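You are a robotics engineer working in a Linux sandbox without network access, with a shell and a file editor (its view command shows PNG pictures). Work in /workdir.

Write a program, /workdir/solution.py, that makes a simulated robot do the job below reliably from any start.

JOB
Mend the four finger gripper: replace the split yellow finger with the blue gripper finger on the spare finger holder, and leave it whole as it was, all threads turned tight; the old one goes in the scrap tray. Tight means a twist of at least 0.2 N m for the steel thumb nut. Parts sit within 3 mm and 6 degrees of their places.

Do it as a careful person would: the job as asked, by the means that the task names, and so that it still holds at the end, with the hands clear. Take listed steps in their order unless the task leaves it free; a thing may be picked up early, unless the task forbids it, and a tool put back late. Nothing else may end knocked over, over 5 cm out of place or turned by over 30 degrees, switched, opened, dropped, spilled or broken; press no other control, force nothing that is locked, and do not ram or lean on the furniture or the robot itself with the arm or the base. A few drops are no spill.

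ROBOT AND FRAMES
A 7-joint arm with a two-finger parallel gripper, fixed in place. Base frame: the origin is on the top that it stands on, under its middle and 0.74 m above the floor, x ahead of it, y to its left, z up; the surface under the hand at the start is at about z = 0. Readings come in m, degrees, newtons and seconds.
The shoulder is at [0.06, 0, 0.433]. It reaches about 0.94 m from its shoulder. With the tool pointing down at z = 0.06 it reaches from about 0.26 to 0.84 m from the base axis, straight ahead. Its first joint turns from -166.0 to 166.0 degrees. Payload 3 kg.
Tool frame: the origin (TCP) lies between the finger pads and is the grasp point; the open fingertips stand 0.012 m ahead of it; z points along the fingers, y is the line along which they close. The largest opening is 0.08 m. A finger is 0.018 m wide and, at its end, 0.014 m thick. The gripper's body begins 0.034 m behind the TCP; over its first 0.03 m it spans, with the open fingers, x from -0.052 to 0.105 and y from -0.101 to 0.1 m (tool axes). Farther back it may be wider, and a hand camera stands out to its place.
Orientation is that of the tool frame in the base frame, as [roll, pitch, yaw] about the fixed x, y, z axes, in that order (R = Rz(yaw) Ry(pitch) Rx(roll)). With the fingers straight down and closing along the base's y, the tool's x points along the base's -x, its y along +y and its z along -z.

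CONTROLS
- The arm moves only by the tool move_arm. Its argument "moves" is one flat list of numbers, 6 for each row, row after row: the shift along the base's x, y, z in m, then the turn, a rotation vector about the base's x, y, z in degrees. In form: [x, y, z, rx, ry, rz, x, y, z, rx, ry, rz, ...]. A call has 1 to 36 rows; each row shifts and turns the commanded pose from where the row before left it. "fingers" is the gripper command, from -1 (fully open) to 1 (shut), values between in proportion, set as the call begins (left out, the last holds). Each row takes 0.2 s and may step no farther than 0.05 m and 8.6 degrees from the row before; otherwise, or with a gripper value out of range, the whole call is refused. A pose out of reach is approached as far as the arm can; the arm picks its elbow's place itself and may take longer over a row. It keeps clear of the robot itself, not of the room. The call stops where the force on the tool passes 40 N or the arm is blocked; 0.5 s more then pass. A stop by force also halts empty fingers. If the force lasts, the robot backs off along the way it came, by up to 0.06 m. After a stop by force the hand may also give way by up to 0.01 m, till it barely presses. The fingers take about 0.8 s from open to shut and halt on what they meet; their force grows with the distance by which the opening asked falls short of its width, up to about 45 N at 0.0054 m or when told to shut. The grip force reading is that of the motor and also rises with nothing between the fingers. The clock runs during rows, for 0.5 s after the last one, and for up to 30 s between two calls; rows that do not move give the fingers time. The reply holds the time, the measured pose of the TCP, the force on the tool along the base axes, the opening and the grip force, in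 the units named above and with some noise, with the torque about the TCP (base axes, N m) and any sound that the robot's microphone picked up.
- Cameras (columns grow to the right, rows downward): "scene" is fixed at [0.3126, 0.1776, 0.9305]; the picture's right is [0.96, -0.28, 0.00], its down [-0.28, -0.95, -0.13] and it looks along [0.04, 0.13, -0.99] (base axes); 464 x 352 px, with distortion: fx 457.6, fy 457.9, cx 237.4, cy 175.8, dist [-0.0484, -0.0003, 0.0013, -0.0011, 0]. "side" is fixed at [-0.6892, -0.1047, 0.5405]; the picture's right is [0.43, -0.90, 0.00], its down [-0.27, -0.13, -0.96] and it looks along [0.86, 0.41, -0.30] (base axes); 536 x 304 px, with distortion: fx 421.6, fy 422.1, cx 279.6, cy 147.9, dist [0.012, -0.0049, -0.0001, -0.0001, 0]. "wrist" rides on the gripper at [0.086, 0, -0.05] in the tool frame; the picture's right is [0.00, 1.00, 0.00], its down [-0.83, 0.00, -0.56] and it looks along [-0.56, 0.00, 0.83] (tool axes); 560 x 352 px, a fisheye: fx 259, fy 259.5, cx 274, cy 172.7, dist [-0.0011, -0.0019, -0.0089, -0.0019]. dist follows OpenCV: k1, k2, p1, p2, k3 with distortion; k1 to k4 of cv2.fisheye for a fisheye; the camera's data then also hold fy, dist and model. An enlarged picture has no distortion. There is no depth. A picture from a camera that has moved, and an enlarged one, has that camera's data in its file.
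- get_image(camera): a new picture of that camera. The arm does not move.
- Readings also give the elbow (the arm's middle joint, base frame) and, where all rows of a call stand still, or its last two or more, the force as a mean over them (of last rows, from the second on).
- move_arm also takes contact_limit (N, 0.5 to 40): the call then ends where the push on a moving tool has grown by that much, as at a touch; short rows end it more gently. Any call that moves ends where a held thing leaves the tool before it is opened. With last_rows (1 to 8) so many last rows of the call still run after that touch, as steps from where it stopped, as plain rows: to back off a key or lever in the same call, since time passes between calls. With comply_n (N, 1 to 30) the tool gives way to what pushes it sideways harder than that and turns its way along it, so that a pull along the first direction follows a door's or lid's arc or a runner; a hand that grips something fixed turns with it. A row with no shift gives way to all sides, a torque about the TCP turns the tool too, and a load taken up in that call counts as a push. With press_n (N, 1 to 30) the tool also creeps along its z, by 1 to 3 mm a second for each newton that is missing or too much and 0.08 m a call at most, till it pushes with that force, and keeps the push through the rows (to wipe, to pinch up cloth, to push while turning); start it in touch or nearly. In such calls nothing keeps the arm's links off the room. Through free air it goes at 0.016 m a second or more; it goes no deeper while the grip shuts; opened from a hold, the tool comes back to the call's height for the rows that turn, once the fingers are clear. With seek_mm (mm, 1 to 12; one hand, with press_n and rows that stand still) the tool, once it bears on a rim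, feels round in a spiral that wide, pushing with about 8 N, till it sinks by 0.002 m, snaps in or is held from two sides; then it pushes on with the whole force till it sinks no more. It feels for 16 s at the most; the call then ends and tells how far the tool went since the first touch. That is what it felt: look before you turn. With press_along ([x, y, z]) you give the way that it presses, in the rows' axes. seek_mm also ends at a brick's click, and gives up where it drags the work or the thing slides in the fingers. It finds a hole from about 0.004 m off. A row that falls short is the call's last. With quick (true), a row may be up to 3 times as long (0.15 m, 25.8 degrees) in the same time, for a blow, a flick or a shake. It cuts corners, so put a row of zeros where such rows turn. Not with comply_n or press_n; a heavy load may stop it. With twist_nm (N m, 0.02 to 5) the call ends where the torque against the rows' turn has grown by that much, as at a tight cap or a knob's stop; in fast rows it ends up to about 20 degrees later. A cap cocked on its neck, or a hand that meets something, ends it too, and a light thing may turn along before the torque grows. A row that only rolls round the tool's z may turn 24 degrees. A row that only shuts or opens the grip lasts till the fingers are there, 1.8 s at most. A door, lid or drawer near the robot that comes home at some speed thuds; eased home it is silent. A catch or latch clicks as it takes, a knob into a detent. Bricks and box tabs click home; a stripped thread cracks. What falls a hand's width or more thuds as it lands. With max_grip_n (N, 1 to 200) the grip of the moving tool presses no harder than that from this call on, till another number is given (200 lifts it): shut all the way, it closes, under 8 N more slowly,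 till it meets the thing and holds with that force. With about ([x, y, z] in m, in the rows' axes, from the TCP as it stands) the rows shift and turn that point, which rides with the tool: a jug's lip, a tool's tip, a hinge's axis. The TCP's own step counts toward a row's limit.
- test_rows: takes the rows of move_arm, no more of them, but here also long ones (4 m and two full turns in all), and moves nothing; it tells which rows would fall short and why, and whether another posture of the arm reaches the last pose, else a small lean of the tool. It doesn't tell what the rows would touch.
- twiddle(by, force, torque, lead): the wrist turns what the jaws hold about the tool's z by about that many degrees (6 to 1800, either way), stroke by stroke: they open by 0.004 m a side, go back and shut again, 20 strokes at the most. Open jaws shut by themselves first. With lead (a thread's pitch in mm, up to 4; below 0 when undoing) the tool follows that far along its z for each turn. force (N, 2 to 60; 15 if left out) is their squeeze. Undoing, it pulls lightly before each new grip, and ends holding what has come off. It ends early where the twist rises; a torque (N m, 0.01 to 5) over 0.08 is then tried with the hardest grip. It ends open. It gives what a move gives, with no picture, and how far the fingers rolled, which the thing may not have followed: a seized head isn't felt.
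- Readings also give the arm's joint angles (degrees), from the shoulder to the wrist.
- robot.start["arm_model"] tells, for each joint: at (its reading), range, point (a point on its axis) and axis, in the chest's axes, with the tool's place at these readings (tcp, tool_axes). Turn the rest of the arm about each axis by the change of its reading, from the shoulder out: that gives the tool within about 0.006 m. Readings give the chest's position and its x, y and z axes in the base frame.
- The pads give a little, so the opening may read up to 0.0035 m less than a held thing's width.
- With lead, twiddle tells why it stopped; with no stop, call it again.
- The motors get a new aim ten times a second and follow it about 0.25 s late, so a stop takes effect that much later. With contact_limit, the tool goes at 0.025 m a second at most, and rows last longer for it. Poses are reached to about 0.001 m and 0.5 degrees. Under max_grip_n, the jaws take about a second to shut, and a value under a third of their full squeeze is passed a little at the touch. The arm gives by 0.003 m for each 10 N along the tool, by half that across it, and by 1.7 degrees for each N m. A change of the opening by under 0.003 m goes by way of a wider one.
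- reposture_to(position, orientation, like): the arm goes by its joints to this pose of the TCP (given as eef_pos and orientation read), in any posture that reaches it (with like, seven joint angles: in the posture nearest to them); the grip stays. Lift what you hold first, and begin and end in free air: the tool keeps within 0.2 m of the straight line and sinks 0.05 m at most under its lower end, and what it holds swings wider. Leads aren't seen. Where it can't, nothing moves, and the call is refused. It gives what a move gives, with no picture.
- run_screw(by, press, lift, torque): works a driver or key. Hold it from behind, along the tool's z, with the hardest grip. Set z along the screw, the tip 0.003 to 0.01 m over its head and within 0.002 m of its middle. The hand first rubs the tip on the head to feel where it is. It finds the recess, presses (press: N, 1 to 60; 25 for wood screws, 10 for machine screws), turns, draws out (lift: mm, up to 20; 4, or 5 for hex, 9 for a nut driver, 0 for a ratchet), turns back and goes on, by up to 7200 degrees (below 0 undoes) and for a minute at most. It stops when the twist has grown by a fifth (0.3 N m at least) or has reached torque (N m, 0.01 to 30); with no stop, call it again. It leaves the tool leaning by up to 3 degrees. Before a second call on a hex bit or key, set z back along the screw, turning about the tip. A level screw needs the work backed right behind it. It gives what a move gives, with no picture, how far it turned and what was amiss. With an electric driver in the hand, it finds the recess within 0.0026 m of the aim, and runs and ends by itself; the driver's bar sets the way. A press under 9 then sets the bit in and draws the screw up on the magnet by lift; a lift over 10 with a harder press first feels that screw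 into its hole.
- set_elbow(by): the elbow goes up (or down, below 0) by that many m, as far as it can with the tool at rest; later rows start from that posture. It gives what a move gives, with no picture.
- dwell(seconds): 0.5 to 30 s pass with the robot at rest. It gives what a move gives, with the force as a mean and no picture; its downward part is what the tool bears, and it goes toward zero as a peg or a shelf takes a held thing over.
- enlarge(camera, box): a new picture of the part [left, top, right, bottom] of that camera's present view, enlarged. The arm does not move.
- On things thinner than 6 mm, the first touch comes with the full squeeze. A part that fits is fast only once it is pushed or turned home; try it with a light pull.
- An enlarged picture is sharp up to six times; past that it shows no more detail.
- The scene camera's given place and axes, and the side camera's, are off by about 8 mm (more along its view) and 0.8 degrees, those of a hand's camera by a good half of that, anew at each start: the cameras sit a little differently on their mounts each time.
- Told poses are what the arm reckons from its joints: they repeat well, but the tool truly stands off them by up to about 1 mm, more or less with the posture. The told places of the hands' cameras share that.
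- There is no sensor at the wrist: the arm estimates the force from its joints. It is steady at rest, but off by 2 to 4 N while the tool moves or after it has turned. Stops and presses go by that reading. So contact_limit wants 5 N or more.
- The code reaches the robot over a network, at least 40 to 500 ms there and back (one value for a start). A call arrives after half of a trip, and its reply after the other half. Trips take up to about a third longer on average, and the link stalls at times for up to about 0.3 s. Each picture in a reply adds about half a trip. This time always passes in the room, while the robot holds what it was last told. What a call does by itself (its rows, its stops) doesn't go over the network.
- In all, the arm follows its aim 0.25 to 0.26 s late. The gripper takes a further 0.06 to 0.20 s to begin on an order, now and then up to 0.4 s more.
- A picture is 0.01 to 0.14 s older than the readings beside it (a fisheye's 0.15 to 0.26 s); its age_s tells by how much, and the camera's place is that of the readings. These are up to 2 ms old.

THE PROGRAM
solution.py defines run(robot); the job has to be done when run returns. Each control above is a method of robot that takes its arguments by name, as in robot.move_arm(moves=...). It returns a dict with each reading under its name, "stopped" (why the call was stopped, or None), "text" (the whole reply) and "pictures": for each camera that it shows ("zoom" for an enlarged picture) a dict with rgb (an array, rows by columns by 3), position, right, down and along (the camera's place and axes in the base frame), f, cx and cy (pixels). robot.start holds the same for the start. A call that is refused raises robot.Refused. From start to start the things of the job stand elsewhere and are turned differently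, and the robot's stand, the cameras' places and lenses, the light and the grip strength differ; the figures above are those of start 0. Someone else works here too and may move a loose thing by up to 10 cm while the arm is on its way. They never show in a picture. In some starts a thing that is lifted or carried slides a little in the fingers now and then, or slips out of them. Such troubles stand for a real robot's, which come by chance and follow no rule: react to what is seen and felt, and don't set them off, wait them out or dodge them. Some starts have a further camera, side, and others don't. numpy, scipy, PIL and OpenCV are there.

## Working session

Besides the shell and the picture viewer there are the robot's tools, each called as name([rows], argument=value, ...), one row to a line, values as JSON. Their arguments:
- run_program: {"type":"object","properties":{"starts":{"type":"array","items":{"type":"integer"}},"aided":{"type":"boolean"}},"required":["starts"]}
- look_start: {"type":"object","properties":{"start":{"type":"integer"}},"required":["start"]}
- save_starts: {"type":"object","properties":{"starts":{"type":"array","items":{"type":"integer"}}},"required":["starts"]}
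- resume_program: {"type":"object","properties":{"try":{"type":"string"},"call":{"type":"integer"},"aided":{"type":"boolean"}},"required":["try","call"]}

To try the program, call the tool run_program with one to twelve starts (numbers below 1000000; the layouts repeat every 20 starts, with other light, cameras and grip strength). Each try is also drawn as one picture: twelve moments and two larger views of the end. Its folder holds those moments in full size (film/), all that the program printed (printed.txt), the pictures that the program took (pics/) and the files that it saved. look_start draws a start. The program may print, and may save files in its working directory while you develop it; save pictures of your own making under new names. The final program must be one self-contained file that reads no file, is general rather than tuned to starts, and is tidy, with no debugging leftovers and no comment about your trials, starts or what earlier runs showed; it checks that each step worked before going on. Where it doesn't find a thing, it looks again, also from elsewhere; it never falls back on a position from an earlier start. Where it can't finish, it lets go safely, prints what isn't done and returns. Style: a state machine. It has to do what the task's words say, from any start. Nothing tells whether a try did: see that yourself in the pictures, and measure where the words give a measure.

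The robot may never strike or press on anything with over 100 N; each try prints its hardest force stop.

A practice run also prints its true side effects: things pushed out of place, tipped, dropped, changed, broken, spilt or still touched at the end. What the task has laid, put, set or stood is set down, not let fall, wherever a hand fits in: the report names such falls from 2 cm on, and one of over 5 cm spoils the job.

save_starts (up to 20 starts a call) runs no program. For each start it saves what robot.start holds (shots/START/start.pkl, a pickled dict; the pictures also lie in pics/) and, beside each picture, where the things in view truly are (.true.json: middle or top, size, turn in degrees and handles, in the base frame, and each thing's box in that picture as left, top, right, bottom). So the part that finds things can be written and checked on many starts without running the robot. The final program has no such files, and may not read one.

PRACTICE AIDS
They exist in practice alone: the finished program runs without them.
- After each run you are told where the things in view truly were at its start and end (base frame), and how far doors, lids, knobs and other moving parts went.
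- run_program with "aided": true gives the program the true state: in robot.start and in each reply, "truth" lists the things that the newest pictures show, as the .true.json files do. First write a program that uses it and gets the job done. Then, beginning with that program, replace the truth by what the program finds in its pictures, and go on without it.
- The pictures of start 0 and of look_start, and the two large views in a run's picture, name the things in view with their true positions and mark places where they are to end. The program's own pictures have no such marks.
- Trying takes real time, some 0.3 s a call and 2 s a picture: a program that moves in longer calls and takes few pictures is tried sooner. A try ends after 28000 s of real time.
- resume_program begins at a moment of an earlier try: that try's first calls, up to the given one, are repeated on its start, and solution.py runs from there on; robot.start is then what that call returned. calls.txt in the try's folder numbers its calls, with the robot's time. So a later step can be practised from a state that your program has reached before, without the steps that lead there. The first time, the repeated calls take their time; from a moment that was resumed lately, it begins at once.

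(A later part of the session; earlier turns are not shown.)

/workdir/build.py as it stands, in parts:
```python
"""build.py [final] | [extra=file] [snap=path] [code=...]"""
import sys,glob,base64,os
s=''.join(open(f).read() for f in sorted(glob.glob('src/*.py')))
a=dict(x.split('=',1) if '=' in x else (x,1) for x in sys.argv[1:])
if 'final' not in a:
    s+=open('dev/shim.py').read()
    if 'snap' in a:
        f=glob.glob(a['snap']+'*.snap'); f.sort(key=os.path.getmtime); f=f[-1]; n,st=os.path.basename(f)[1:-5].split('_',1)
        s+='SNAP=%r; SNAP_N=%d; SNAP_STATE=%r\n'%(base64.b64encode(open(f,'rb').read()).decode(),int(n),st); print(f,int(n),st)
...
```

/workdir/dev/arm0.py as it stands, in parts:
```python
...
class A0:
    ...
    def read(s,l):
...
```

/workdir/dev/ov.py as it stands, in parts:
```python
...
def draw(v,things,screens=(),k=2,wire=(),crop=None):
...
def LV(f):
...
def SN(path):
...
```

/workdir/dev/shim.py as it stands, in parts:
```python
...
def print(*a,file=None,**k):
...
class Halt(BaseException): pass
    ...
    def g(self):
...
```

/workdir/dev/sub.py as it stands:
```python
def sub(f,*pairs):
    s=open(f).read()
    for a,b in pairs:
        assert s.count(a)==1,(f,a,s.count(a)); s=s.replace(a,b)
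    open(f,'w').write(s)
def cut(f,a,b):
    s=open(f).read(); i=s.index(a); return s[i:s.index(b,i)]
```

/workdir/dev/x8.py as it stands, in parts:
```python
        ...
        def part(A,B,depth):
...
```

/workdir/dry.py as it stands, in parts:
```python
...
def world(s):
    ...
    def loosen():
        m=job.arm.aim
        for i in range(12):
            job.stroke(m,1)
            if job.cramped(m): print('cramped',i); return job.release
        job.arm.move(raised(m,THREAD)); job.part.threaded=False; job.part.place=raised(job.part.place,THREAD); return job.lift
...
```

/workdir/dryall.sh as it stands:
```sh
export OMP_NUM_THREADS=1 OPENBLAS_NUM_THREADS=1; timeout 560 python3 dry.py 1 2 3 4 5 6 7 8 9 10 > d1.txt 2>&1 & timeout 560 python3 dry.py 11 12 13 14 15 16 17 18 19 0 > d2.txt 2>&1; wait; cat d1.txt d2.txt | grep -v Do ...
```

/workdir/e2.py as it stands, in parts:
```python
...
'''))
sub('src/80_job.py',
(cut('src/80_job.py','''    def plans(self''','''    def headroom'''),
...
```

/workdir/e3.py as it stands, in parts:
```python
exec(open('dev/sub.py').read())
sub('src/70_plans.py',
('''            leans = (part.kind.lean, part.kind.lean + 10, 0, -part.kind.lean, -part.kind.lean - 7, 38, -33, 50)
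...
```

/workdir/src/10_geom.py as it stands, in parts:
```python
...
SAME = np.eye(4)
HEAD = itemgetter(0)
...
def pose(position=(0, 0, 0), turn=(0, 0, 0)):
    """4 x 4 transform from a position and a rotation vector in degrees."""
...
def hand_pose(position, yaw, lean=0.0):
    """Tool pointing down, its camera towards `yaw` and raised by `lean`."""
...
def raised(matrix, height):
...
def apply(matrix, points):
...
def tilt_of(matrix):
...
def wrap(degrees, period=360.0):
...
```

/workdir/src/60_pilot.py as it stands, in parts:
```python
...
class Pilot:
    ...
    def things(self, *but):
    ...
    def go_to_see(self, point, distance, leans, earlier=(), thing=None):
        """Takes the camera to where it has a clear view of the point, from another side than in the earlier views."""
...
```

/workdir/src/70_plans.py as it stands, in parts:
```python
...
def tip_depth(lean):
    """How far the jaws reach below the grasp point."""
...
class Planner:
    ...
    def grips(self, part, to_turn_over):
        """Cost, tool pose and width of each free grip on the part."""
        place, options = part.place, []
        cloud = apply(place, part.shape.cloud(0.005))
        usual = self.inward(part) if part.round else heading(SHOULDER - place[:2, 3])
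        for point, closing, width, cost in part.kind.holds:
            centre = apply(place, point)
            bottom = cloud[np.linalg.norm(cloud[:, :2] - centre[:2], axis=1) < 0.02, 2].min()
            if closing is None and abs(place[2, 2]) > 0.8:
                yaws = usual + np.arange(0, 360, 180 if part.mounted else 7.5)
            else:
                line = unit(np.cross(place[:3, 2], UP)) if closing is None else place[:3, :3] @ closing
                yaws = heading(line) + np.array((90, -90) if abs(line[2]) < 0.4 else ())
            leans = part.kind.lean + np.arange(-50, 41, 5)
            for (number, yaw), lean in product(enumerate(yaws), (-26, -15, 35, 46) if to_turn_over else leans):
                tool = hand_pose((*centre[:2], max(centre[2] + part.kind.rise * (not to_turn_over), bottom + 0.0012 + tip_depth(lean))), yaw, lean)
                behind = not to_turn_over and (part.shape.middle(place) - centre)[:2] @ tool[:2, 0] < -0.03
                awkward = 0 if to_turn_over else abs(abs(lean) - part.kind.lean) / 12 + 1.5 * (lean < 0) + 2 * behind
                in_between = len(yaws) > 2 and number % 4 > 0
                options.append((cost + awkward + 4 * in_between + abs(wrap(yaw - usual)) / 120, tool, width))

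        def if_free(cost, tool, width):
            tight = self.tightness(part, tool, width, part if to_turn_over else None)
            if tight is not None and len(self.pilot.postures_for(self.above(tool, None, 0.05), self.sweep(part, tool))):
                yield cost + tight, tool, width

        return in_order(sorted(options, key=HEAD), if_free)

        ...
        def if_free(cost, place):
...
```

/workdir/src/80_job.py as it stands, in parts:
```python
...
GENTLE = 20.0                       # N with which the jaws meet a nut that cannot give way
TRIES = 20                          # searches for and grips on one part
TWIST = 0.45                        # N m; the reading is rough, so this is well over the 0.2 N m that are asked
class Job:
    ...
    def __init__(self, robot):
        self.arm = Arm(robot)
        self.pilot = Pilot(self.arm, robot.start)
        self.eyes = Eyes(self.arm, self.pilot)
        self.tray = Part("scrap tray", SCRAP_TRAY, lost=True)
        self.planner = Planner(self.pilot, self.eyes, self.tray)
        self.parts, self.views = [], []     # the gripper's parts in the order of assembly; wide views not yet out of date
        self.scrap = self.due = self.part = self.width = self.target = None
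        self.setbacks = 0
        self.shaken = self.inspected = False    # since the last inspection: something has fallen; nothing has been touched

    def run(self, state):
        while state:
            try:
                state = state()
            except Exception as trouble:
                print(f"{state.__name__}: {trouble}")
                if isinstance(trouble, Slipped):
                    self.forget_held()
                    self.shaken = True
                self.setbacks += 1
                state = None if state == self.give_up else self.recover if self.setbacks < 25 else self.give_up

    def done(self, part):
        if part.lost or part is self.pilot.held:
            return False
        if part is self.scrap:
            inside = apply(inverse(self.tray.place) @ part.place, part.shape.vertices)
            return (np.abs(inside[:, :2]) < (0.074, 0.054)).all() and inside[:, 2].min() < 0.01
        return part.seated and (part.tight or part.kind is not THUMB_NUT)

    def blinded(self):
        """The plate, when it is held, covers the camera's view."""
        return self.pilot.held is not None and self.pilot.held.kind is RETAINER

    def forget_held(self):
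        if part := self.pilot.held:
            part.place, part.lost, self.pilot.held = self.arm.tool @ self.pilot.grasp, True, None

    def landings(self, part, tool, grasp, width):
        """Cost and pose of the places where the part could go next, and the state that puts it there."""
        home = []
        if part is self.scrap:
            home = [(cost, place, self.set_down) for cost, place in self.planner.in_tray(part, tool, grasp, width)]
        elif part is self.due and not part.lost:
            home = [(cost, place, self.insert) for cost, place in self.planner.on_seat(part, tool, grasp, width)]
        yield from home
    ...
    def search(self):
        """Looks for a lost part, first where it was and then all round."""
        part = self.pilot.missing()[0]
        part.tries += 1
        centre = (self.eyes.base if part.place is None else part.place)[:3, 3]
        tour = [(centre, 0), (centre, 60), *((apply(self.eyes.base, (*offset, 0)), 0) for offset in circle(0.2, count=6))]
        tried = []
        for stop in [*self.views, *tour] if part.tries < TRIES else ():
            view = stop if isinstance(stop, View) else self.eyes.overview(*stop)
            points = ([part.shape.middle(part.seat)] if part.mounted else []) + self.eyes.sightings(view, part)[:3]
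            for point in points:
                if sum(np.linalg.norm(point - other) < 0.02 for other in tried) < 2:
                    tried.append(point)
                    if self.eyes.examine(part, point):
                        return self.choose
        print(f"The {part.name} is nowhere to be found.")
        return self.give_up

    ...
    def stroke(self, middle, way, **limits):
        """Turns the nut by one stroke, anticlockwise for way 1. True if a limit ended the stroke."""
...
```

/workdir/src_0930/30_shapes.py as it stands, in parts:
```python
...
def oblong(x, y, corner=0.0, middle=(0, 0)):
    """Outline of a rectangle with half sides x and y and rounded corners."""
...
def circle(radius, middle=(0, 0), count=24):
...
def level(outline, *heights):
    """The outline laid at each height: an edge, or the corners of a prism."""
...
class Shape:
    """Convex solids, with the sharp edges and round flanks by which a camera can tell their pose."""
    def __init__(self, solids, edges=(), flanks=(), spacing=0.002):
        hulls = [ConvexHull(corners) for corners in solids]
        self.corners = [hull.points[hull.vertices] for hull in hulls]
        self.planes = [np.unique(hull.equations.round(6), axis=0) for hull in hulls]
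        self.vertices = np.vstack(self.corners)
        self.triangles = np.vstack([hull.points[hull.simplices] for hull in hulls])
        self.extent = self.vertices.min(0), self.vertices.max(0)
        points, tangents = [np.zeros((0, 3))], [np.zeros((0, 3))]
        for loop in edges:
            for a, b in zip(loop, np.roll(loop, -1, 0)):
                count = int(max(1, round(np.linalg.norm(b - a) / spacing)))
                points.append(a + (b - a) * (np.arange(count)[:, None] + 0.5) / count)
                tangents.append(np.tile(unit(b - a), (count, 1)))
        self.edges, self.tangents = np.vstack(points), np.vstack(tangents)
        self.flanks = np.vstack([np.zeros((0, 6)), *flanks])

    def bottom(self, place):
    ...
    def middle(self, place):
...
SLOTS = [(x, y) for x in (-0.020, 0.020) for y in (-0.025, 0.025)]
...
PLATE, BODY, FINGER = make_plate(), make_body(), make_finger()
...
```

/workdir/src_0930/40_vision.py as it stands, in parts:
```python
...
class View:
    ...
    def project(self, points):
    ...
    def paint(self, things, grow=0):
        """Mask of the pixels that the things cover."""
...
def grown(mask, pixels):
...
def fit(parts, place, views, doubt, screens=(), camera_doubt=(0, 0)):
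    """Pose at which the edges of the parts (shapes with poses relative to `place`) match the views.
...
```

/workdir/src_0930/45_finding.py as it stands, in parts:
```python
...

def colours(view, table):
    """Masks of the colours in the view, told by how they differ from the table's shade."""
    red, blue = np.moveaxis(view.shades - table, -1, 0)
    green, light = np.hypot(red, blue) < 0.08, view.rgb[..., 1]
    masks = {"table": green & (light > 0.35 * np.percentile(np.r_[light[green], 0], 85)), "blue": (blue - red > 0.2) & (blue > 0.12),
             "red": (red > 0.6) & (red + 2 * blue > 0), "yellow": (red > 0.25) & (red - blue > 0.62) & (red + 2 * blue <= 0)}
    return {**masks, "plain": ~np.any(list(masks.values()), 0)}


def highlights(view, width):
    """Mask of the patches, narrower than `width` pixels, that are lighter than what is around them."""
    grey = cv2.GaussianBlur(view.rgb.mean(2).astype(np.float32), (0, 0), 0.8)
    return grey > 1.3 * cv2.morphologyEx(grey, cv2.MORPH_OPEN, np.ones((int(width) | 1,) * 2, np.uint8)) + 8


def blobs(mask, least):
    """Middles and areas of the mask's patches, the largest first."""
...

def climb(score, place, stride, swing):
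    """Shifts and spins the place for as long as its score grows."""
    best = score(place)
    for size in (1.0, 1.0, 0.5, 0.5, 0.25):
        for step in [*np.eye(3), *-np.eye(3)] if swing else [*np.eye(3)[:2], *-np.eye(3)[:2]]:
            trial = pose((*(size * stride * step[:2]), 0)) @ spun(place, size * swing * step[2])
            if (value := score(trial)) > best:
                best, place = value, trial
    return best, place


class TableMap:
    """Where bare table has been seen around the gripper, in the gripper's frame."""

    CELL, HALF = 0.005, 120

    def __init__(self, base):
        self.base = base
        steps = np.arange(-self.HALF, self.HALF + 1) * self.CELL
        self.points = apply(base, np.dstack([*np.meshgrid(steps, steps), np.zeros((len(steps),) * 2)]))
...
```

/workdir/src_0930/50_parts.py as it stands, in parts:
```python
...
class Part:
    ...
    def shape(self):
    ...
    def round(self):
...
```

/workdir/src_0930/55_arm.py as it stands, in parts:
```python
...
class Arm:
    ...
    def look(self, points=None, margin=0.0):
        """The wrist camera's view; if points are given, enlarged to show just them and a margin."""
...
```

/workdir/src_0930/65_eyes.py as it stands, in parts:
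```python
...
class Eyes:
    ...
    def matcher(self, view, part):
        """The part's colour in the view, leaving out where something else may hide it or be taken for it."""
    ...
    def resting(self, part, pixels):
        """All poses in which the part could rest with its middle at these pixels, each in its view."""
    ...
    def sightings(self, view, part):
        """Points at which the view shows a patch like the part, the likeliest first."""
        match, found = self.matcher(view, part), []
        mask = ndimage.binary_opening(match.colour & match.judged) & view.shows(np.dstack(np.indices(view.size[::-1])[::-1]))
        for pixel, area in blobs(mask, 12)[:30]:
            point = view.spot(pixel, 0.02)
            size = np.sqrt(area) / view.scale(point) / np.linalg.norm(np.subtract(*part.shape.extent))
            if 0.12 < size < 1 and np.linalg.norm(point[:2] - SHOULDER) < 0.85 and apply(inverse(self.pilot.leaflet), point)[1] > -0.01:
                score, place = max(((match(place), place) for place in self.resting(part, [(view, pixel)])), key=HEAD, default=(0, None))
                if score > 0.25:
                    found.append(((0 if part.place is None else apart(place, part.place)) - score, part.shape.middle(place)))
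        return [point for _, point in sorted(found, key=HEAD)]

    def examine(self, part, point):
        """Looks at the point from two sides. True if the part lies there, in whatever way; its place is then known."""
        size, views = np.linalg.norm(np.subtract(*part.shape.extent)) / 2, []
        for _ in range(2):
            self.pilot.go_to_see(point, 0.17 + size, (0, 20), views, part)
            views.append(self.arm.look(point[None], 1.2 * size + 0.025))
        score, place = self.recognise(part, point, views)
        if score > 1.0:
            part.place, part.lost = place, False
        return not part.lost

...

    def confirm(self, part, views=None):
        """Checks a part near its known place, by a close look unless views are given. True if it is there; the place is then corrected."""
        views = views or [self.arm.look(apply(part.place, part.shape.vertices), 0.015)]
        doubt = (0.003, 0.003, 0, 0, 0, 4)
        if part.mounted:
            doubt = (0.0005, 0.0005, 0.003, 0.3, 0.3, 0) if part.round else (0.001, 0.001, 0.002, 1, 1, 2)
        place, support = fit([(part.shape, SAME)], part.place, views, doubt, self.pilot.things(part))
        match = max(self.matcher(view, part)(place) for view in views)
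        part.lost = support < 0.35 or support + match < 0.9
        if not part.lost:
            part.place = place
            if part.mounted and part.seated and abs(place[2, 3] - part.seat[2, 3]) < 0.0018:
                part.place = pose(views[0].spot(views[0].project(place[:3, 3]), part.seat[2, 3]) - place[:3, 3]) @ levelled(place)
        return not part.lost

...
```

```bash
cd /workdir && cat > e4.py <<'EOF'
exec(open('dev/sub.py').read())
sub('src/70_plans.py',
(cut('src/70_plans.py','''            leans = part.kind.lean + np.arange''','''        def if_free(cost, tool, width):'''),
'''            leans = (-26, -15, 35, 46) if to_turn_over else part.kind.lean + np.arange(-50, 41, 5)
            for (column, yaw), (row, lean) in product(enumerate(yaws), enumerate(leans)):
                tool = hand_pose((*centre[:2], max(centre[2] + part.kind.rise * (not to_turn_over), bottom + 0.0012 + tip_depth(lean))), yaw, lean)
                awkward = abs(wrap(yaw - usual)) / 120 + 4 * (len(yaws) > 2 and column % 4 > 0)
                if not to_turn_over:
                    behind = (part.shape.middle(place) - centre)[:2] @ tool[:2, 0] < -0.03
                    awkward += abs(abs(lean) - part.kind.lean) / 10 + 1.5 * (lean < 0) + 2 * behind + 4 * (row % 2)
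                options.append((cost + awkward, tool, width))

'''))
EOF
python3 e4.py; cat > t55.py <<'EOF'
exec(open('dev/ov.py').read())
ims=[]
def case(d,snap,n,name):
    j=SN(d+snap); p=next(p for p in j.parts if p.name==name); v=LV(d+'v%04d.pkl'%n); j.arm.tool=v.tool
    doubt=(0.0005, 0.0005, 0.003, 0.3, 0.3, 0) if p.mounted else (0.003,0.003,0,0,0,4)
    P,q=fit([(p.shape,SAME)],p.place,[v],doubt,j.pilot.things(p)); m=j.eyes.matcher(v,p); print(n,q,m(P),v.tool[:3,3])
    ims.append(draw(v,[(p.shape,P)],j.pilot.things(p),k=1))
    im=np.zeros(v.rgb.shape,np.uint8); im[m.colour]=(200,200,200); im[~m.judged]=(120,0,0); ims.append(im)
for n in (589,592,615,618,632,635): case('runs/047_start200/','s0626_search' if n>626 else 's0584_reach',n,'retainer plate')
ims=[cv2.resize(i,None,fx=380/i.shape[1],fy=380/i.shape[1]) for i in ims]
H=max(i.shape[0] for i in ims); W=max(i.shape[1] for i in ims); ims=[cv2.copyMakeBorder(i,0,H-i.shape[0],0,W-i.shape[1],0) for i in ims]
while len(ims)%4: ims.append(ims[0]*0)
cv2.imwrite('v/a.png',np.vstack([np.hstack(ims[i:i+4]) for i in range(0,len(ims),4)]))
EOF
python3 t55.py
```

```text
589 0.6354515050167224 0.33983888011359586 [0.2512 0.4743 0.1322]
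592 0.49429657794676807 0.2599276857983628 [0.2524 0.4746 0.0473]
615 0.963855421686747 0.8159498988813604 [0.1845 0.3641 0.176 ]
618 0.9622166246851386 0.8733092977931414 [0.2554 0.3856 0.1754]
632 0.9542168674698795 0.783762390017206 [0.1855 0.3647 0.176 ]
635 0.9546599496221663 0.8709002554759315 [0.2557 0.386  0.1764]
```

View /workdir/v/a.png

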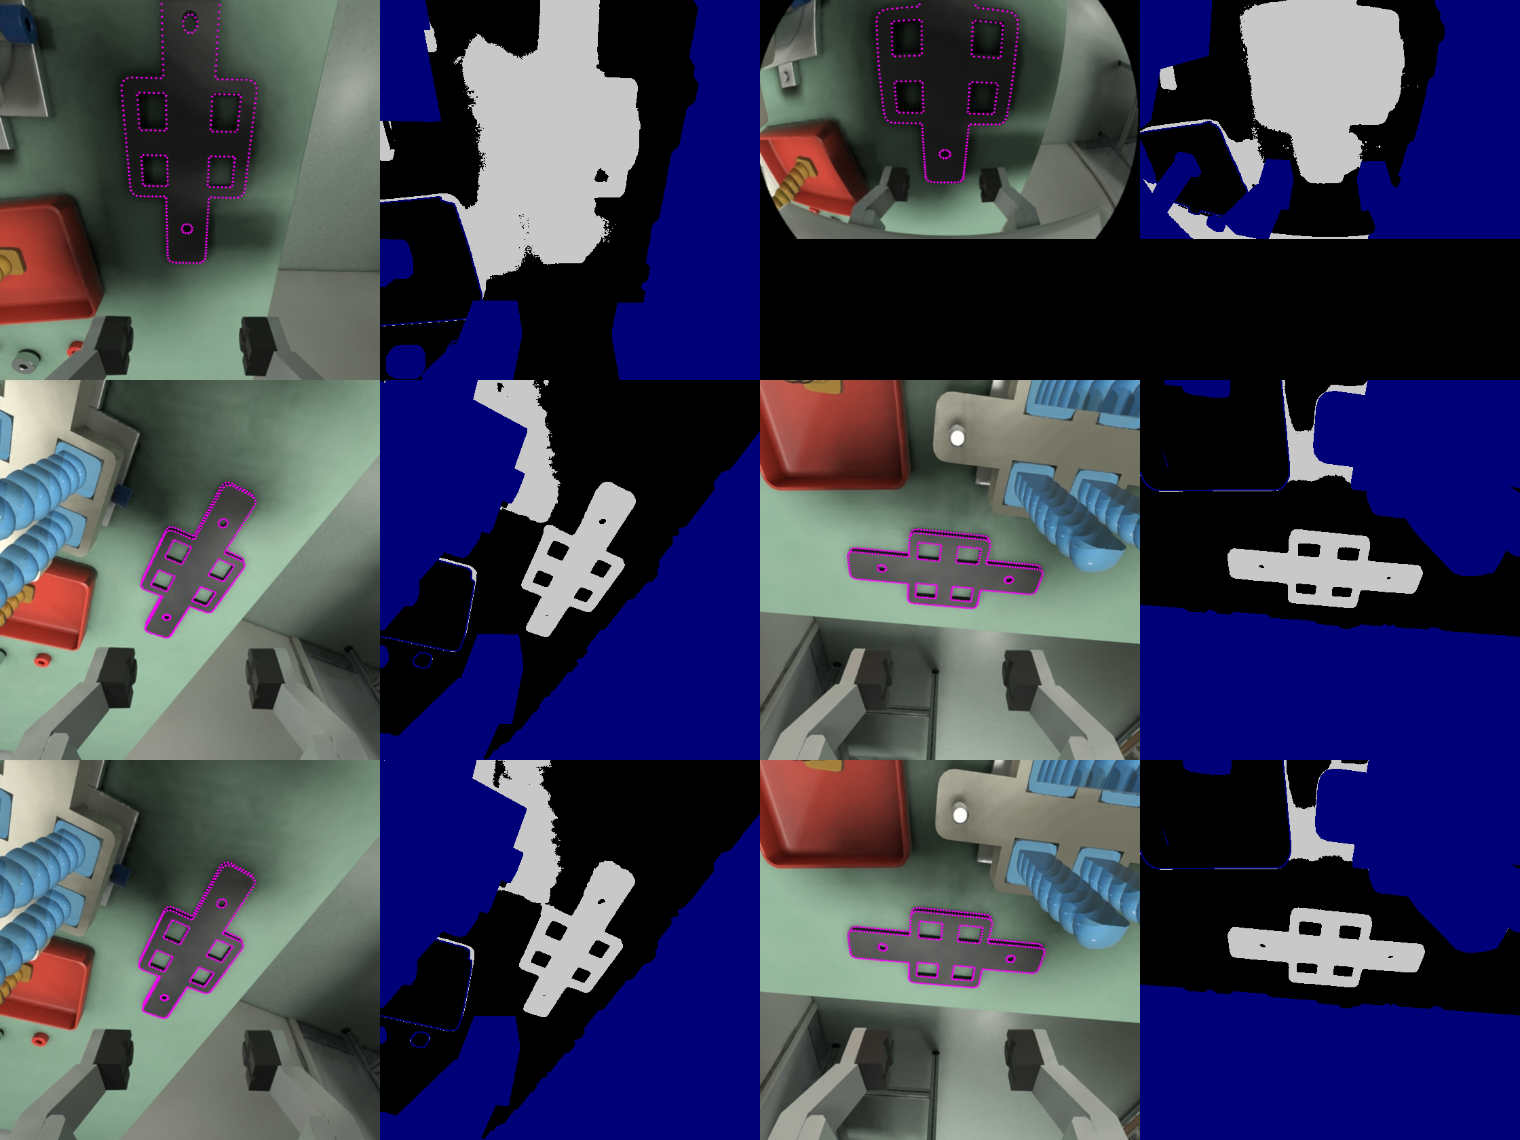

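```bash
cd /workdir && cat > t64.py <<'EOF'
exec(open('dev/ov.py').read())
import re,os
ims=[]
for d in sorted(glob.glob('runs/047_start*')):
    txt=open(d+'/printed.txt').read()
    m=list(re.finditer(r'\[(\d+) [^\n]*reach retainer plate \n(?:[^\[][^\n]*\n)*?   fit confirm \[(\d+)\] q (\S+)[^\n]*\n   fit confirm \[(\d+)\] q (\S+)',txt))
    if not m: continue
    m=m[0]; j=SN(d+'/s%04d_reach'%int(m[1])); p=j.parts[5]
    for n in (int(m[2]),int(m[4])):
        v=LV(d+'/v%04d.pkl'%n); j.arm.tool=v.tool; P,q=fit([(p.shape,SAME)],p.place,[v],(0.003,0.003,0,0,0,4),j.pilot.things(p))
        ins=v.paint([(PLATE,P)]); holes=v.paint([(Shape([level(oblong(0.0135,0.012,middle=s),-0.004,0.004)]),P) for s in SLOTS]); hid=v.paint(v.screens,4)
        inner=~grown(~ins,4)&~holes&~hid; rim=grown(ins,20)&~grown(ins,4)&~hid
        t=j.eyes.table_shade; s=v.shades; g=v.rgb[...,1]
        f=(s@t)/(t@t); dark=rim&(g<np.percentile(g[rim],30))
        print(d[-3:],n,'q %.2f m %.2f'%(q,j.eyes.matcher(v,p)(P)),'table',t.round(2),'| plate',np.median(s[inner],0).round(2),'g',np.percentile(g[inner],(10,50,90)),'f',np.percentile(f[inner],(10,50,90)).round(2),'| dark rim',np.median(s[dark],0).round(2),'g',np.percentile(g[dark],(10,50,90)),'f',np.percentile(f[dark],(10,50,90)).round(2))
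EOF
python3 t64.py
```

```text
200 572 q 0.68 m 0.46 table [-0.19 -0.15] | plate [-0.02 -0.04] g [25. 34. 64.] f [0.11 0.18 0.28] | dark rim [-0.22 -0.18] g [34. 44. 48.] f [1.11 1.2  1.29]
200 575 q 0.56 m 0.32 table [-0.19 -0.15] | plate [-0.03 -0.05] g [21. 23. 36.] f [0.14 0.23 0.33] | dark rim [-0.23 -0.19] g [23. 33. 39.] f [1.14 1.24 1.35]
202 485 q 0.85 m 0.44 table [-0.13 -0.15] | plate [ 0.05 -0.05] g [26. 30. 62.] f [-0.1   0.03  0.18] | dark rim [-0.15 -0.19] g [36. 54. 60.] f [1.08 1.2  1.31]
202 488 q 0.85 m 0.31 table [-0.13 -0.15] | plate [ 0.05 -0.05] g [23. 27. 49.] f [-0.11  0.04  0.22] | dark rim [-0.14 -0.19] g [25. 39. 48.] f [1.04 1.2  1.36]
203 525 q 0.72 m 0.50 table [-0.22 -0.15] | plate [-0.03 -0.03] g [32. 58. 89.] f [0.14 0.18 0.26] | dark rim [-0.24 -0.18] g [43. 55. 61.] f [1.07 1.13 1.19]
203 528 q 0.00 m 0.25 table [-0.22 -0.15] | plate [-0.21 -0.15] g [ 30.  65. 137.] f [0.23 1.   1.14] | dark rim [-0.24 -0.18] g [54. 56. 59.] f [1.1  1.15 1.21]
205 516 q 0.65 m 0.38 table [-0.21 -0.14] | plate [-0.03 -0.04] g [23. 28. 51.] f [0.13 0.2  0.3 ] | dark rim [-0.23 -0.18] g [36. 46. 50.] f [1.11 1.19 1.27]
205 519 q 0.74 m 0.40 table [-0.21 -0.14] | plate [-0.04 -0.05] g [19. 21. 31.] f [0.14 0.24 0.35] | dark rim [-0.24 -0.19] g [22. 31. 38.] f [1.07 1.21 1.32]
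209 496 q 0.77 m 0.42 table [-0.15 -0.15] | plate [ 0.02 -0.05] g [25. 38. 61.] f [-0.01  0.09  0.25] | dark rim [-0.18 -0.2 ] g [31. 41. 49.] f [1.1  1.23 1.37]
209 499 q 0.72 m 0.23 table [-0.15 -0.15] | plate [ 0.02 -0.06] g [19. 22. 33.] f [-0.02  0.13  0.3 ] | dark rim [-0.18 -0.21] g [19.  27.  32.9] f [1.01 1.29 1.48]
210 524 q 0.75 m 0.36 table [-0.2  -0.11] | plate [-0.04 -0.02] g [34. 40. 59.] f [0.09 0.2  0.33] | dark rim [-0.23 -0.16] g [45. 56. 62.] f [1.11 1.22 1.33]
210 527 q 0.77 m 0.36 table [-0.2  -0.11] | plate [-0.04 -0.02] g [33. 36. 43.] f [0.09 0.21 0.34] | dark rim [-0.22 -0.15] g [35. 46. 53.] f [1.   1.18 1.31]
212 570 q 0.75 m 0.40 table [-0.13 -0.25] | plate [ 0.04 -0.14] g [21. 35. 58.] f [0.31 0.38 0.5 ] | dark rim [-0.16 -0.3 ] g [29. 39. 47.] f [1.12 1.22 1.32]
212 573 q 0.81 m 0.34 table [-0.13 -0.25] | plate [ 0.04 -0.15] g [23. 30. 53.] f [0.31 0.4  0.51] | dark rim [-0.15 -0.3 ] g [22. 32. 44.] f [1.04 1.2  1.35]
219 505 q 0.72 m 0.22 table [-0.21 -0.1 ] | plate [-0.06  0.01] g [28. 32. 44.] f [0.1  0.23 0.39] | dark rim [-0.25 -0.12] g [39. 52. 57.] f [1.09 1.21 1.34]
219 508 q 0.80 m 0.27 table [-0.21 -0.1 ] | plate [-0.06  0.01] g [28. 31. 35.] f [0.09 0.23 0.38] | dark rim [-0.25 -0.13] g [28. 39. 47.] f [1.05 1.22 1.37]
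```

```bash
cd /workdir && cat > e5.py <<'EOF'
exec(open('dev/sub.py').read())
sub('src/45_finding.py',
(cut('src/45_finding.py','''    green, light = np.hypot(red, blue)''','''def highlights'''),
'''    green = np.minimum(np.hypot(red, blue), np.hypot(red + 0.04, blue + 0.05)) < 0.08       # in shadow it is a deeper green
    light = view.rgb[..., 1] > 0.35 * np.percentile(np.r_[view.rgb[green, 1], 0], 85)
    masks = {"blue": (blue - red > 0.2) & (blue > 0.12), "red": (red > 0.6) & (red + 2 * blue > 0),
             "yellow": (red > 0.25) & (red - blue > 0.62) & (red + 2 * blue <= 0)}
    return {**masks, "table": green & light, "plain": ~np.any([green, *masks.values()], 0)}


'''))
EOF
python3 e5.py; cat > t65.py <<'EOF'
exec(open('dev/ov.py').read())
import re,os,collections
new=colours; src=open('src_0930/45_finding.py').read(); exec(src[src.index('def colours'):src.index('def highlights')]); old=colours
R=collections.defaultdict(list)
for d in sorted(glob.glob(sys.argv[1])):
    if d.endswith('218'): continue
    log=d+'/log.txt' if os.path.exists(d+'/log.txt') else d+'/printed.txt'
    for line in open(log):
        if m:=re.search(r'\[(\d+) t\d+ cpu\d+\] (\w+) (.*?) *(->.*)?$',line): st=m
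        elif (m:=re.match(r'   fit confirm \[(\d+)\]',line)) and st[2] in('reach','release'):
            j=SN(d+'/s%04d_%s'%(int(st[1]),st[2])); p=j.part; j.pilot.held=None; v=LV(d+'/v%04d.pkl'%int(m[1])); j.arm.tool=v.tool
            doubt=(0.003,0.003,0,0,0,4)
            if p.mounted: doubt=(0.0005, 0.0005, 0.003, 0.3, 0.3, 0) if p.round else (0.001, 0.001, 0.002, 1, 1, 2)
            P,q=fit([(p.shape,SAME)],p.place,[v],doubt,j.pilot.things(p)); r=[]
            for colours in(old,new): r.append(j.eyes.matcher(v,p)(P))
            R[p.name.split()[-1]+(' '+p.kind.colour if p.shape is FINGER else ''),bool(p.mounted)].append((q,*r,d[-3:]+':'+m[1]))
for k,v in sorted(R.items()):
    a=np.array([x[:3] for x in v]); w=np.argsort(a[:,0]+a[:,2])[:4]
    print(k,len(v),'median',np.median(a,0).round(2),'worst',[(v[i][3],*a[i].round(2).tolist()) for i in w])
EOF
python3 t65.py 'runs/047*'
```

```text
('finger blue', False) 16 median [0.73 0.91 0.91] worst [('212:523', 0.67, 0.83, 0.83), ('212:526', 0.67, 0.83, 0.83), ('203:467', 0.66, 0.9, 0.9), ('203:470', 0.7, 0.89, 0.89)]
('finger blue', True) 8 median [0.79 0.93 0.93] worst [('202:479', 0.69, 0.93, 0.93), ('212:564', 0.72, 0.91, 0.91), ('210:502', 0.75, 0.91, 0.91), ('200:566', 0.77, 0.93, 0.93)]
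('finger yellow', False) 8 median [0.72 0.91 0.91] worst [('200:496', 0.7, 0.88, 0.88), ('203:461', 0.69, 0.9, 0.9), ('212:502', 0.71, 0.9, 0.9), ('209:449', 0.72, 0.91, 0.91)]
('finger yellow', True) 8 median [0.88 0.91 0.91] worst [('205:450', 0.84, 0.89, 0.89), ('212:484', 0.86, 0.91, 0.91), ('203:443', 0.86, 0.92, 0.92), ('210:425', 0.87, 0.91, 0.91)]
('nut', False) 46 median [0.85 0.88 0.87] worst [('210:783', 0.0, 0.0, 0.0), ('212:163', 0.6, 0.9, 0.89), ('201:163', 0.67, 0.89, 0.87), ('205:164', 0.67, 0.9, 0.89)]
('nut', True) 38 median [0.93 0.88 0.89] worst [('201:182', 0.89, 0.8, 0.81), ('205:1017', 0.95, 0.77, 0.77), ('210:1133', 0.95, 0.77, 0.77), ('203:884', 0.92, 0.82, 0.82)]
('plate', False) 35 median [0.72 0.34 0.76] worst [('203:528', 0.0, 0.25, 0.23), ('200:609', 0.44, 0.23, 0.51), ('200:592', 0.49, 0.26, 0.52), ('200:626', 0.54, 0.3, 0.58)]
('plate', True) 15 median [0.9  0.24 0.24] worst [('212:418', 0.87, 0.24, 0.24), ('205:600', 0.87, 0.24, 0.24), ('203:386', 0.88, 0.24, 0.24), ('212:697', 0.88, 0.24, 0.24)]
('spacer', False) 44 median [0.97 0.85 0.85] worst [('209:583', 0.95, 0.78, 0.78), ('209:586', 0.97, 0.78, 0.78), ('209:369', 0.98, 0.77, 0.77), ('205:608', 0.91, 0.87, 0.87)]
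('spacer', True) 34 median [0.96 0.7  0.7 ] worst [('206:358', 0.91, 0.24, 0.24), ('207:420', 0.93, 0.24, 0.24), ('209:351', 0.95, 0.24, 0.24), ('210:639', 0.96, 0.24, 0.24)]
```

```bash
cd /workdir && cat > e6.py <<'EOF'
exec(open('dev/sub.py').read())
sub('src/45_finding.py',
(cut('src/45_finding.py','''def climb(''','''class TableMap'''),
'''def climb(score, place, stride):
    """Shifts the place for as long as its score grows."""
    best = score(place)
    for size, step in product((1.0, 1.0, 0.5, 0.5, 0.25), level(circle(stride, count=4), 0)):
        if (value := score(trial := pose(size * step) @ place)) > best:
            best, place = value, trial
    return place


'''))
sub('src/30_shapes.py',
('''        self.extent = self.vertices.min(0), self.vertices.max(0)
''','''        self.extent = self.vertices.min(0), self.vertices.max(0)
        self.size = np.linalg.norm(np.subtract(*self.extent))
'''))
sub('src/65_eyes.py',
('''np.linalg.norm(np.subtract(*part.shape.extent))
            if 0.12''','''part.shape.size
            if 0.12'''),
(cut('src/65_eyes.py','''        size, views = np.linalg.norm''','''    def confirm('''),
'''        views = []
        for _ in range(2):
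            self.pilot.go_to_see(point, 0.17 + part.shape.size / 2, (0, 20), views, part)
            views.append(self.arm.look(point[None], 0.6 * part.shape.size + 0.025))
        score, place = self.recognise(part, point, views)
        if score > 1.0:
            part.place, part.lost = place, False
        return not part.lost

    def recognise(self, part, point, views):
        """Score (up to 2) and pose of the best match of the part's colour and edges near the point."""
        matches, pixels, askew = [self.matcher(view, part) for view in views], [], []
        for match in matches:
            if patches := blobs(ndimage.binary_opening(match.colour & match.judged, iterations=2), 30)[:4]:
                near = match.view.project(point)
                pixels.append((match.view, max(patches, key=lambda patch: np.sqrt(patch[1]) - np.linalg.norm(patch[0] - near))[0]))
        if part.seat is not None and np.linalg.norm(point[:2] - part.seat[:2, 3]) < 0.04:
            for rise, pitch in product(np.arange(0, part.kind.entry, 0.005), (0,) if part.round else (0, -6, 6, -12, 12)):
                askew.append(raised(part.seat, rise) @ pose(turn=(0, pitch, 0)))
        best = self.best_of(part, askew + (self.resting(part, pixels) if pixels else []), matches)
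        for pixel in pixels if best[0] < 1.3 else ():       # in one view the patch may run into something else
            best = max(best, self.best_of(part, self.resting(part, [pixel]), matches), key=HEAD)
        return best

    def best_of(self, part, guesses, matches):
        """Score and corrected pose of the best guess. Those that match the colour best are tried, in each stance."""
        def colour_score(place):
            return np.mean([match(place) for match in matches])

        scored = sorted(((colour_score(place), place) for place in guesses), key=lambda entry: -entry[0])
        scored = [(score, place) for score, place in scored if score > max(0.15, scored[0][0] - 0.35)]
        stances = [[place for _, place in scored if round(tilt_of(place) / 90) == stance][:7] for stance in range(3)]
        views, best = [match.view for match in matches], (0.0, None)
        for place in sum(stances, []):
            place = climb(colour_score, place, max(0.003, 0.025 * part.shape.size))
            loose = 6 if part.shape.bottom(place) > 0.02 else 1.5
            place, support = fit([(part.shape, SAME)], place, views, (0.003, 0.003, 0.0005 * loose, loose, loose, 9), self.pilot.things(part))
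            best = max(best, (support + colour_score(place), place), key=HEAD)
        return best

'''),
('''support + match < 0.9''','''support + match < 0.8'''))
sub('src/80_job.py',
('''        tour = [(centre, 0), (centre, 60), *((apply(self.eyes.base, (*offset, 0)), 0) for offset in circle(0.2, count=6))]
        tried = []
''','''        tour, tried = [], []
        for radius, count, turn in ((0.2, 6, 0), (0.33, 8, -60)):
            tour += [(centre, turn), (centre, 60), *((apply(self.eyes.base, (*offset, 0)), turn) for offset in circle(radius, count=count))]
'''),
('''for other in tried) < 2:''','''for other in tried) < 3:'''))
EOF
python3 e6.py; sed -i 's/timeout 560/timeout 1500/g' dryall.sh; bash dryall.sh
```

```text
Still running in the background as job /tmp/bash_jobs.1000/b38181b7a7a7 (pid 8421).
```

```bash
cd /workdir && cat /tmp/bash_jobs.1000/b38181b7a7a7/stdout /tmp/bash_jobs.1000/b38181b7a7a7/stderr
```

```text
1 picks 12 reps 45 HELD [] top 0.16 margin 4 cpu 76 [] 
cramped 5
2 picks 12 reps 64 HELD [] top 0.14 margin 3 cpu 58 [] 
3 picks 12 reps 94 HELD ['spare blue finger'] top 0.15 margin 4 cpu 91 [] 
4 picks 12 reps 83 HELD [] top 0.19 margin 4 cpu 87 [] 
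cramped 9
cramped 9
cramped 9
cramped 9
cramped 9
cramped 9
cramped 9
cramped 9
cramped 9
cramped 9
cramped 9
cramped 9
cramped 9
cramped 9
cramped 9
cramped 9
cramped 9
cramped 9
cramped 9
Not done: split yellow finger, spare blue finger, near thumb nut, far thumb nut
5 picks 1 reps 157 HELD [] top 0.14 margin 0 cpu 173 [] {('give_up', 'near thumb nut', 6), ('loosen', 'near thumb nut', 6)}
6 picks 12 reps 31 HELD [] top 0.18 margin 8 cpu 69 [] 
cramped 0
cramped 5
cramped 5
cramped 6
cramped 7
cramped 5
cramped 6
cramped 7
cramped 5
cramped 6
cramped 7
cramped 5
cramped 6
cramped 7
cramped 5
cramped 7
cramped 5
cramped 7
cramped 5
Not done: split yellow finger, spare blue finger, near thumb nut, far thumb nut
7 picks 1 reps 11 HELD [] top 0.14 margin 1 cpu 166 [] {('loosen', 'near thumb nut', 4), ('give_up', 'near thumb nut', 3)}
cramped 11
cramped 8
cramped 7
cramped 7
cramped 7
cramped 7
cramped 7
cramped 7
cramped 7
cramped 7
cramped 7
cramped 7
cramped 7
cramped 7
cramped 7
cramped 7
cramped 7
cramped 7
cramped 7
Not done: split yellow finger, spare blue finger, near thumb nut, far thumb nut
8 picks 1 reps 171 HELD [] top 0.14 margin 0 cpu 73 [] {('loosen', 'near thumb nut', 4), ('change_posture', 'near thumb nut', 4), ('give_up', 'near thumb nut', 4), ('release', 'near thumb nut', 4)}
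9 picks 12 reps 44 HELD [] top 0.16 margin 6 cpu 85 [] 
cramped 3
cramped 3
cramped 3
cramped 3
cramped 3
cramped 3
cramped 3
cramped 3
cramped 3
cramped 3
cramped 3
cramped 3
cramped 3
cramped 3
cramped 3
cramped 3
cramped 3
cramped 3
cramped 3
Not done: split yellow finger, spare blue finger, near thumb nut, far thumb nut
10 picks 1 reps 194 HELD [] top 0.14 margin 0 cpu 213 [] {('give_up', 'near thumb nut', 0)}
11 picks 12 reps 67 HELD [] top 0.15 margin 3 cpu 89 [] 
12 picks 12 reps 71 HELD [] top 0.15 margin 4 cpu 138 [] 
cramped 4
cramped 4
cramped 4
cramped 4
cramped 4
cramped 4
cramped 4
cramped 4
cramped 4
cramped 4
cramped 4
cramped 4
cramped 4
cramped 4
cramped 4
cramped 4
cramped 4
cramped 4
cramped 4
Not done: split yellow finger, spare blue finger, near thumb nut, far thumb nut
13 picks 1 reps 159 HELD [] top 0.14 margin 0 cpu 102 [] {('loosen', 'near thumb nut', 6), ('give_up', 'near thumb nut', 3)}
14 picks 12 reps 69 HELD [] top 0.19 margin 4 cpu 90 [] 
cramped 11
cramped 11
cramped 11
cramped 11
cramped 11
cramped 11
cramped 11
cramped 11
cramped 11
cramped 11
cramped 11
cramped 11
cramped 11
cramped 11
cramped 11
cramped 11
cramped 11
cramped 11
cramped 11
Not done: split yellow finger, spare blue finger, near thumb nut, far thumb nut
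15 picks 1 reps 194 HELD [] top 0.14 margin 0 cpu 117 [] {('give_up', 'near thumb nut', 6)}
16 picks 12 reps 20 HELD [] top 0.14 margin 7 cpu 53 [] 
cramped 5
17 picks 12 reps 67 HELD [] top 0.14 margin 3 cpu 66 [] 
18 picks 12 reps 38 HELD [] top 0.14 margin 6 cpu 50 [] 
cramped 10
cramped 9
cramped 9
cramped 9
cramped 9
cramped 9
cramped 9
cramped 9
cramped 9
cramped 9
cramped 9
cramped 9
cramped 9
cramped 9
cramped 9
cramped 9
cramped 9
cramped 9
cramped 9
Not done: split yellow finger, spare blue finger, near thumb nut, far thumb nut
19 picks 1 reps 172 HELD [] top 0.14 margin 0 cpu 128 [] {('release', 'near thumb nut', 4), ('give_up', 'near thumb nut', 4), ('change_posture', 'near thumb nut', 4), ('loosen', 'near thumb nut', 4), ('loosen', 'near thumb nut', 6)}
0 picks 12 reps 80 HELD ['spare blue finger'] top 0.19 margin 2 cpu 110 [] {('change_posture', 'far thumb nut', 3)}
```

```bash
cd /workdir && cat > e7.py <<'EOF'
exec(open('dev/sub.py').read())
sub('src/80_job.py',('TRIES = 20 ','TRIES = 40 '))
sub('dry.py',('''        for i in range(12):
            job.stroke(m,1)
''','''        for i in range(getattr(job.part,'n',0),6):
            job.stroke(m,1); job.part.n=i+1
'''))
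EOF
python3 e7.py; for r in runs/047_start*; do grep -c "loosen near" $r/printed.txt; done | tr '\n' ' '; python3 build.py "code=HALT=lambda job,name: job.setbacks>12 or PX.t>4200"; export OMP_NUM_THREADS=1 OPENBLAS_NUM_THREADS=1; python3 dry.py 5 7 8 > d1.txt 2>&1 & python3 dry.py 10 13 15 19 > d2.txt 2>&1; wait; cat d1.txt d2.txt | grep -v Done
```

```text
1 1 1 1 1 1 2 1 1 2 0 1 5 picks 12 reps 56 HELD [] top 0.16 margin 2 cpu 100 [] {('release', 'spare blue finger', 6), ('go', 'spare blue finger', 6), ('go', 'retainer plate', 6)}
cramped 0
7 picks 12 reps 57 HELD [] top 0.18 margin 1 cpu 90 [] {('loosen', 'near thumb nut', 4)}
8 picks 12 reps 19 HELD [] top 0.14 margin 5 cpu 55 [] 
cramped 3
10 picks 12 reps 75 HELD [] top 0.15 margin 4 cpu 97 [] 
cramped 4
13 picks 13 reps 46 HELD [] top 0.15 margin 2 cpu 135 [] {('loosen', 'near thumb nut', 6)}
15 picks 12 reps 36 HELD [] top 0.14 margin 10 cpu 59 [] 
19 picks 12 reps 43 HELD [] top 0.14 margin 4 cpu 93 [] 
```

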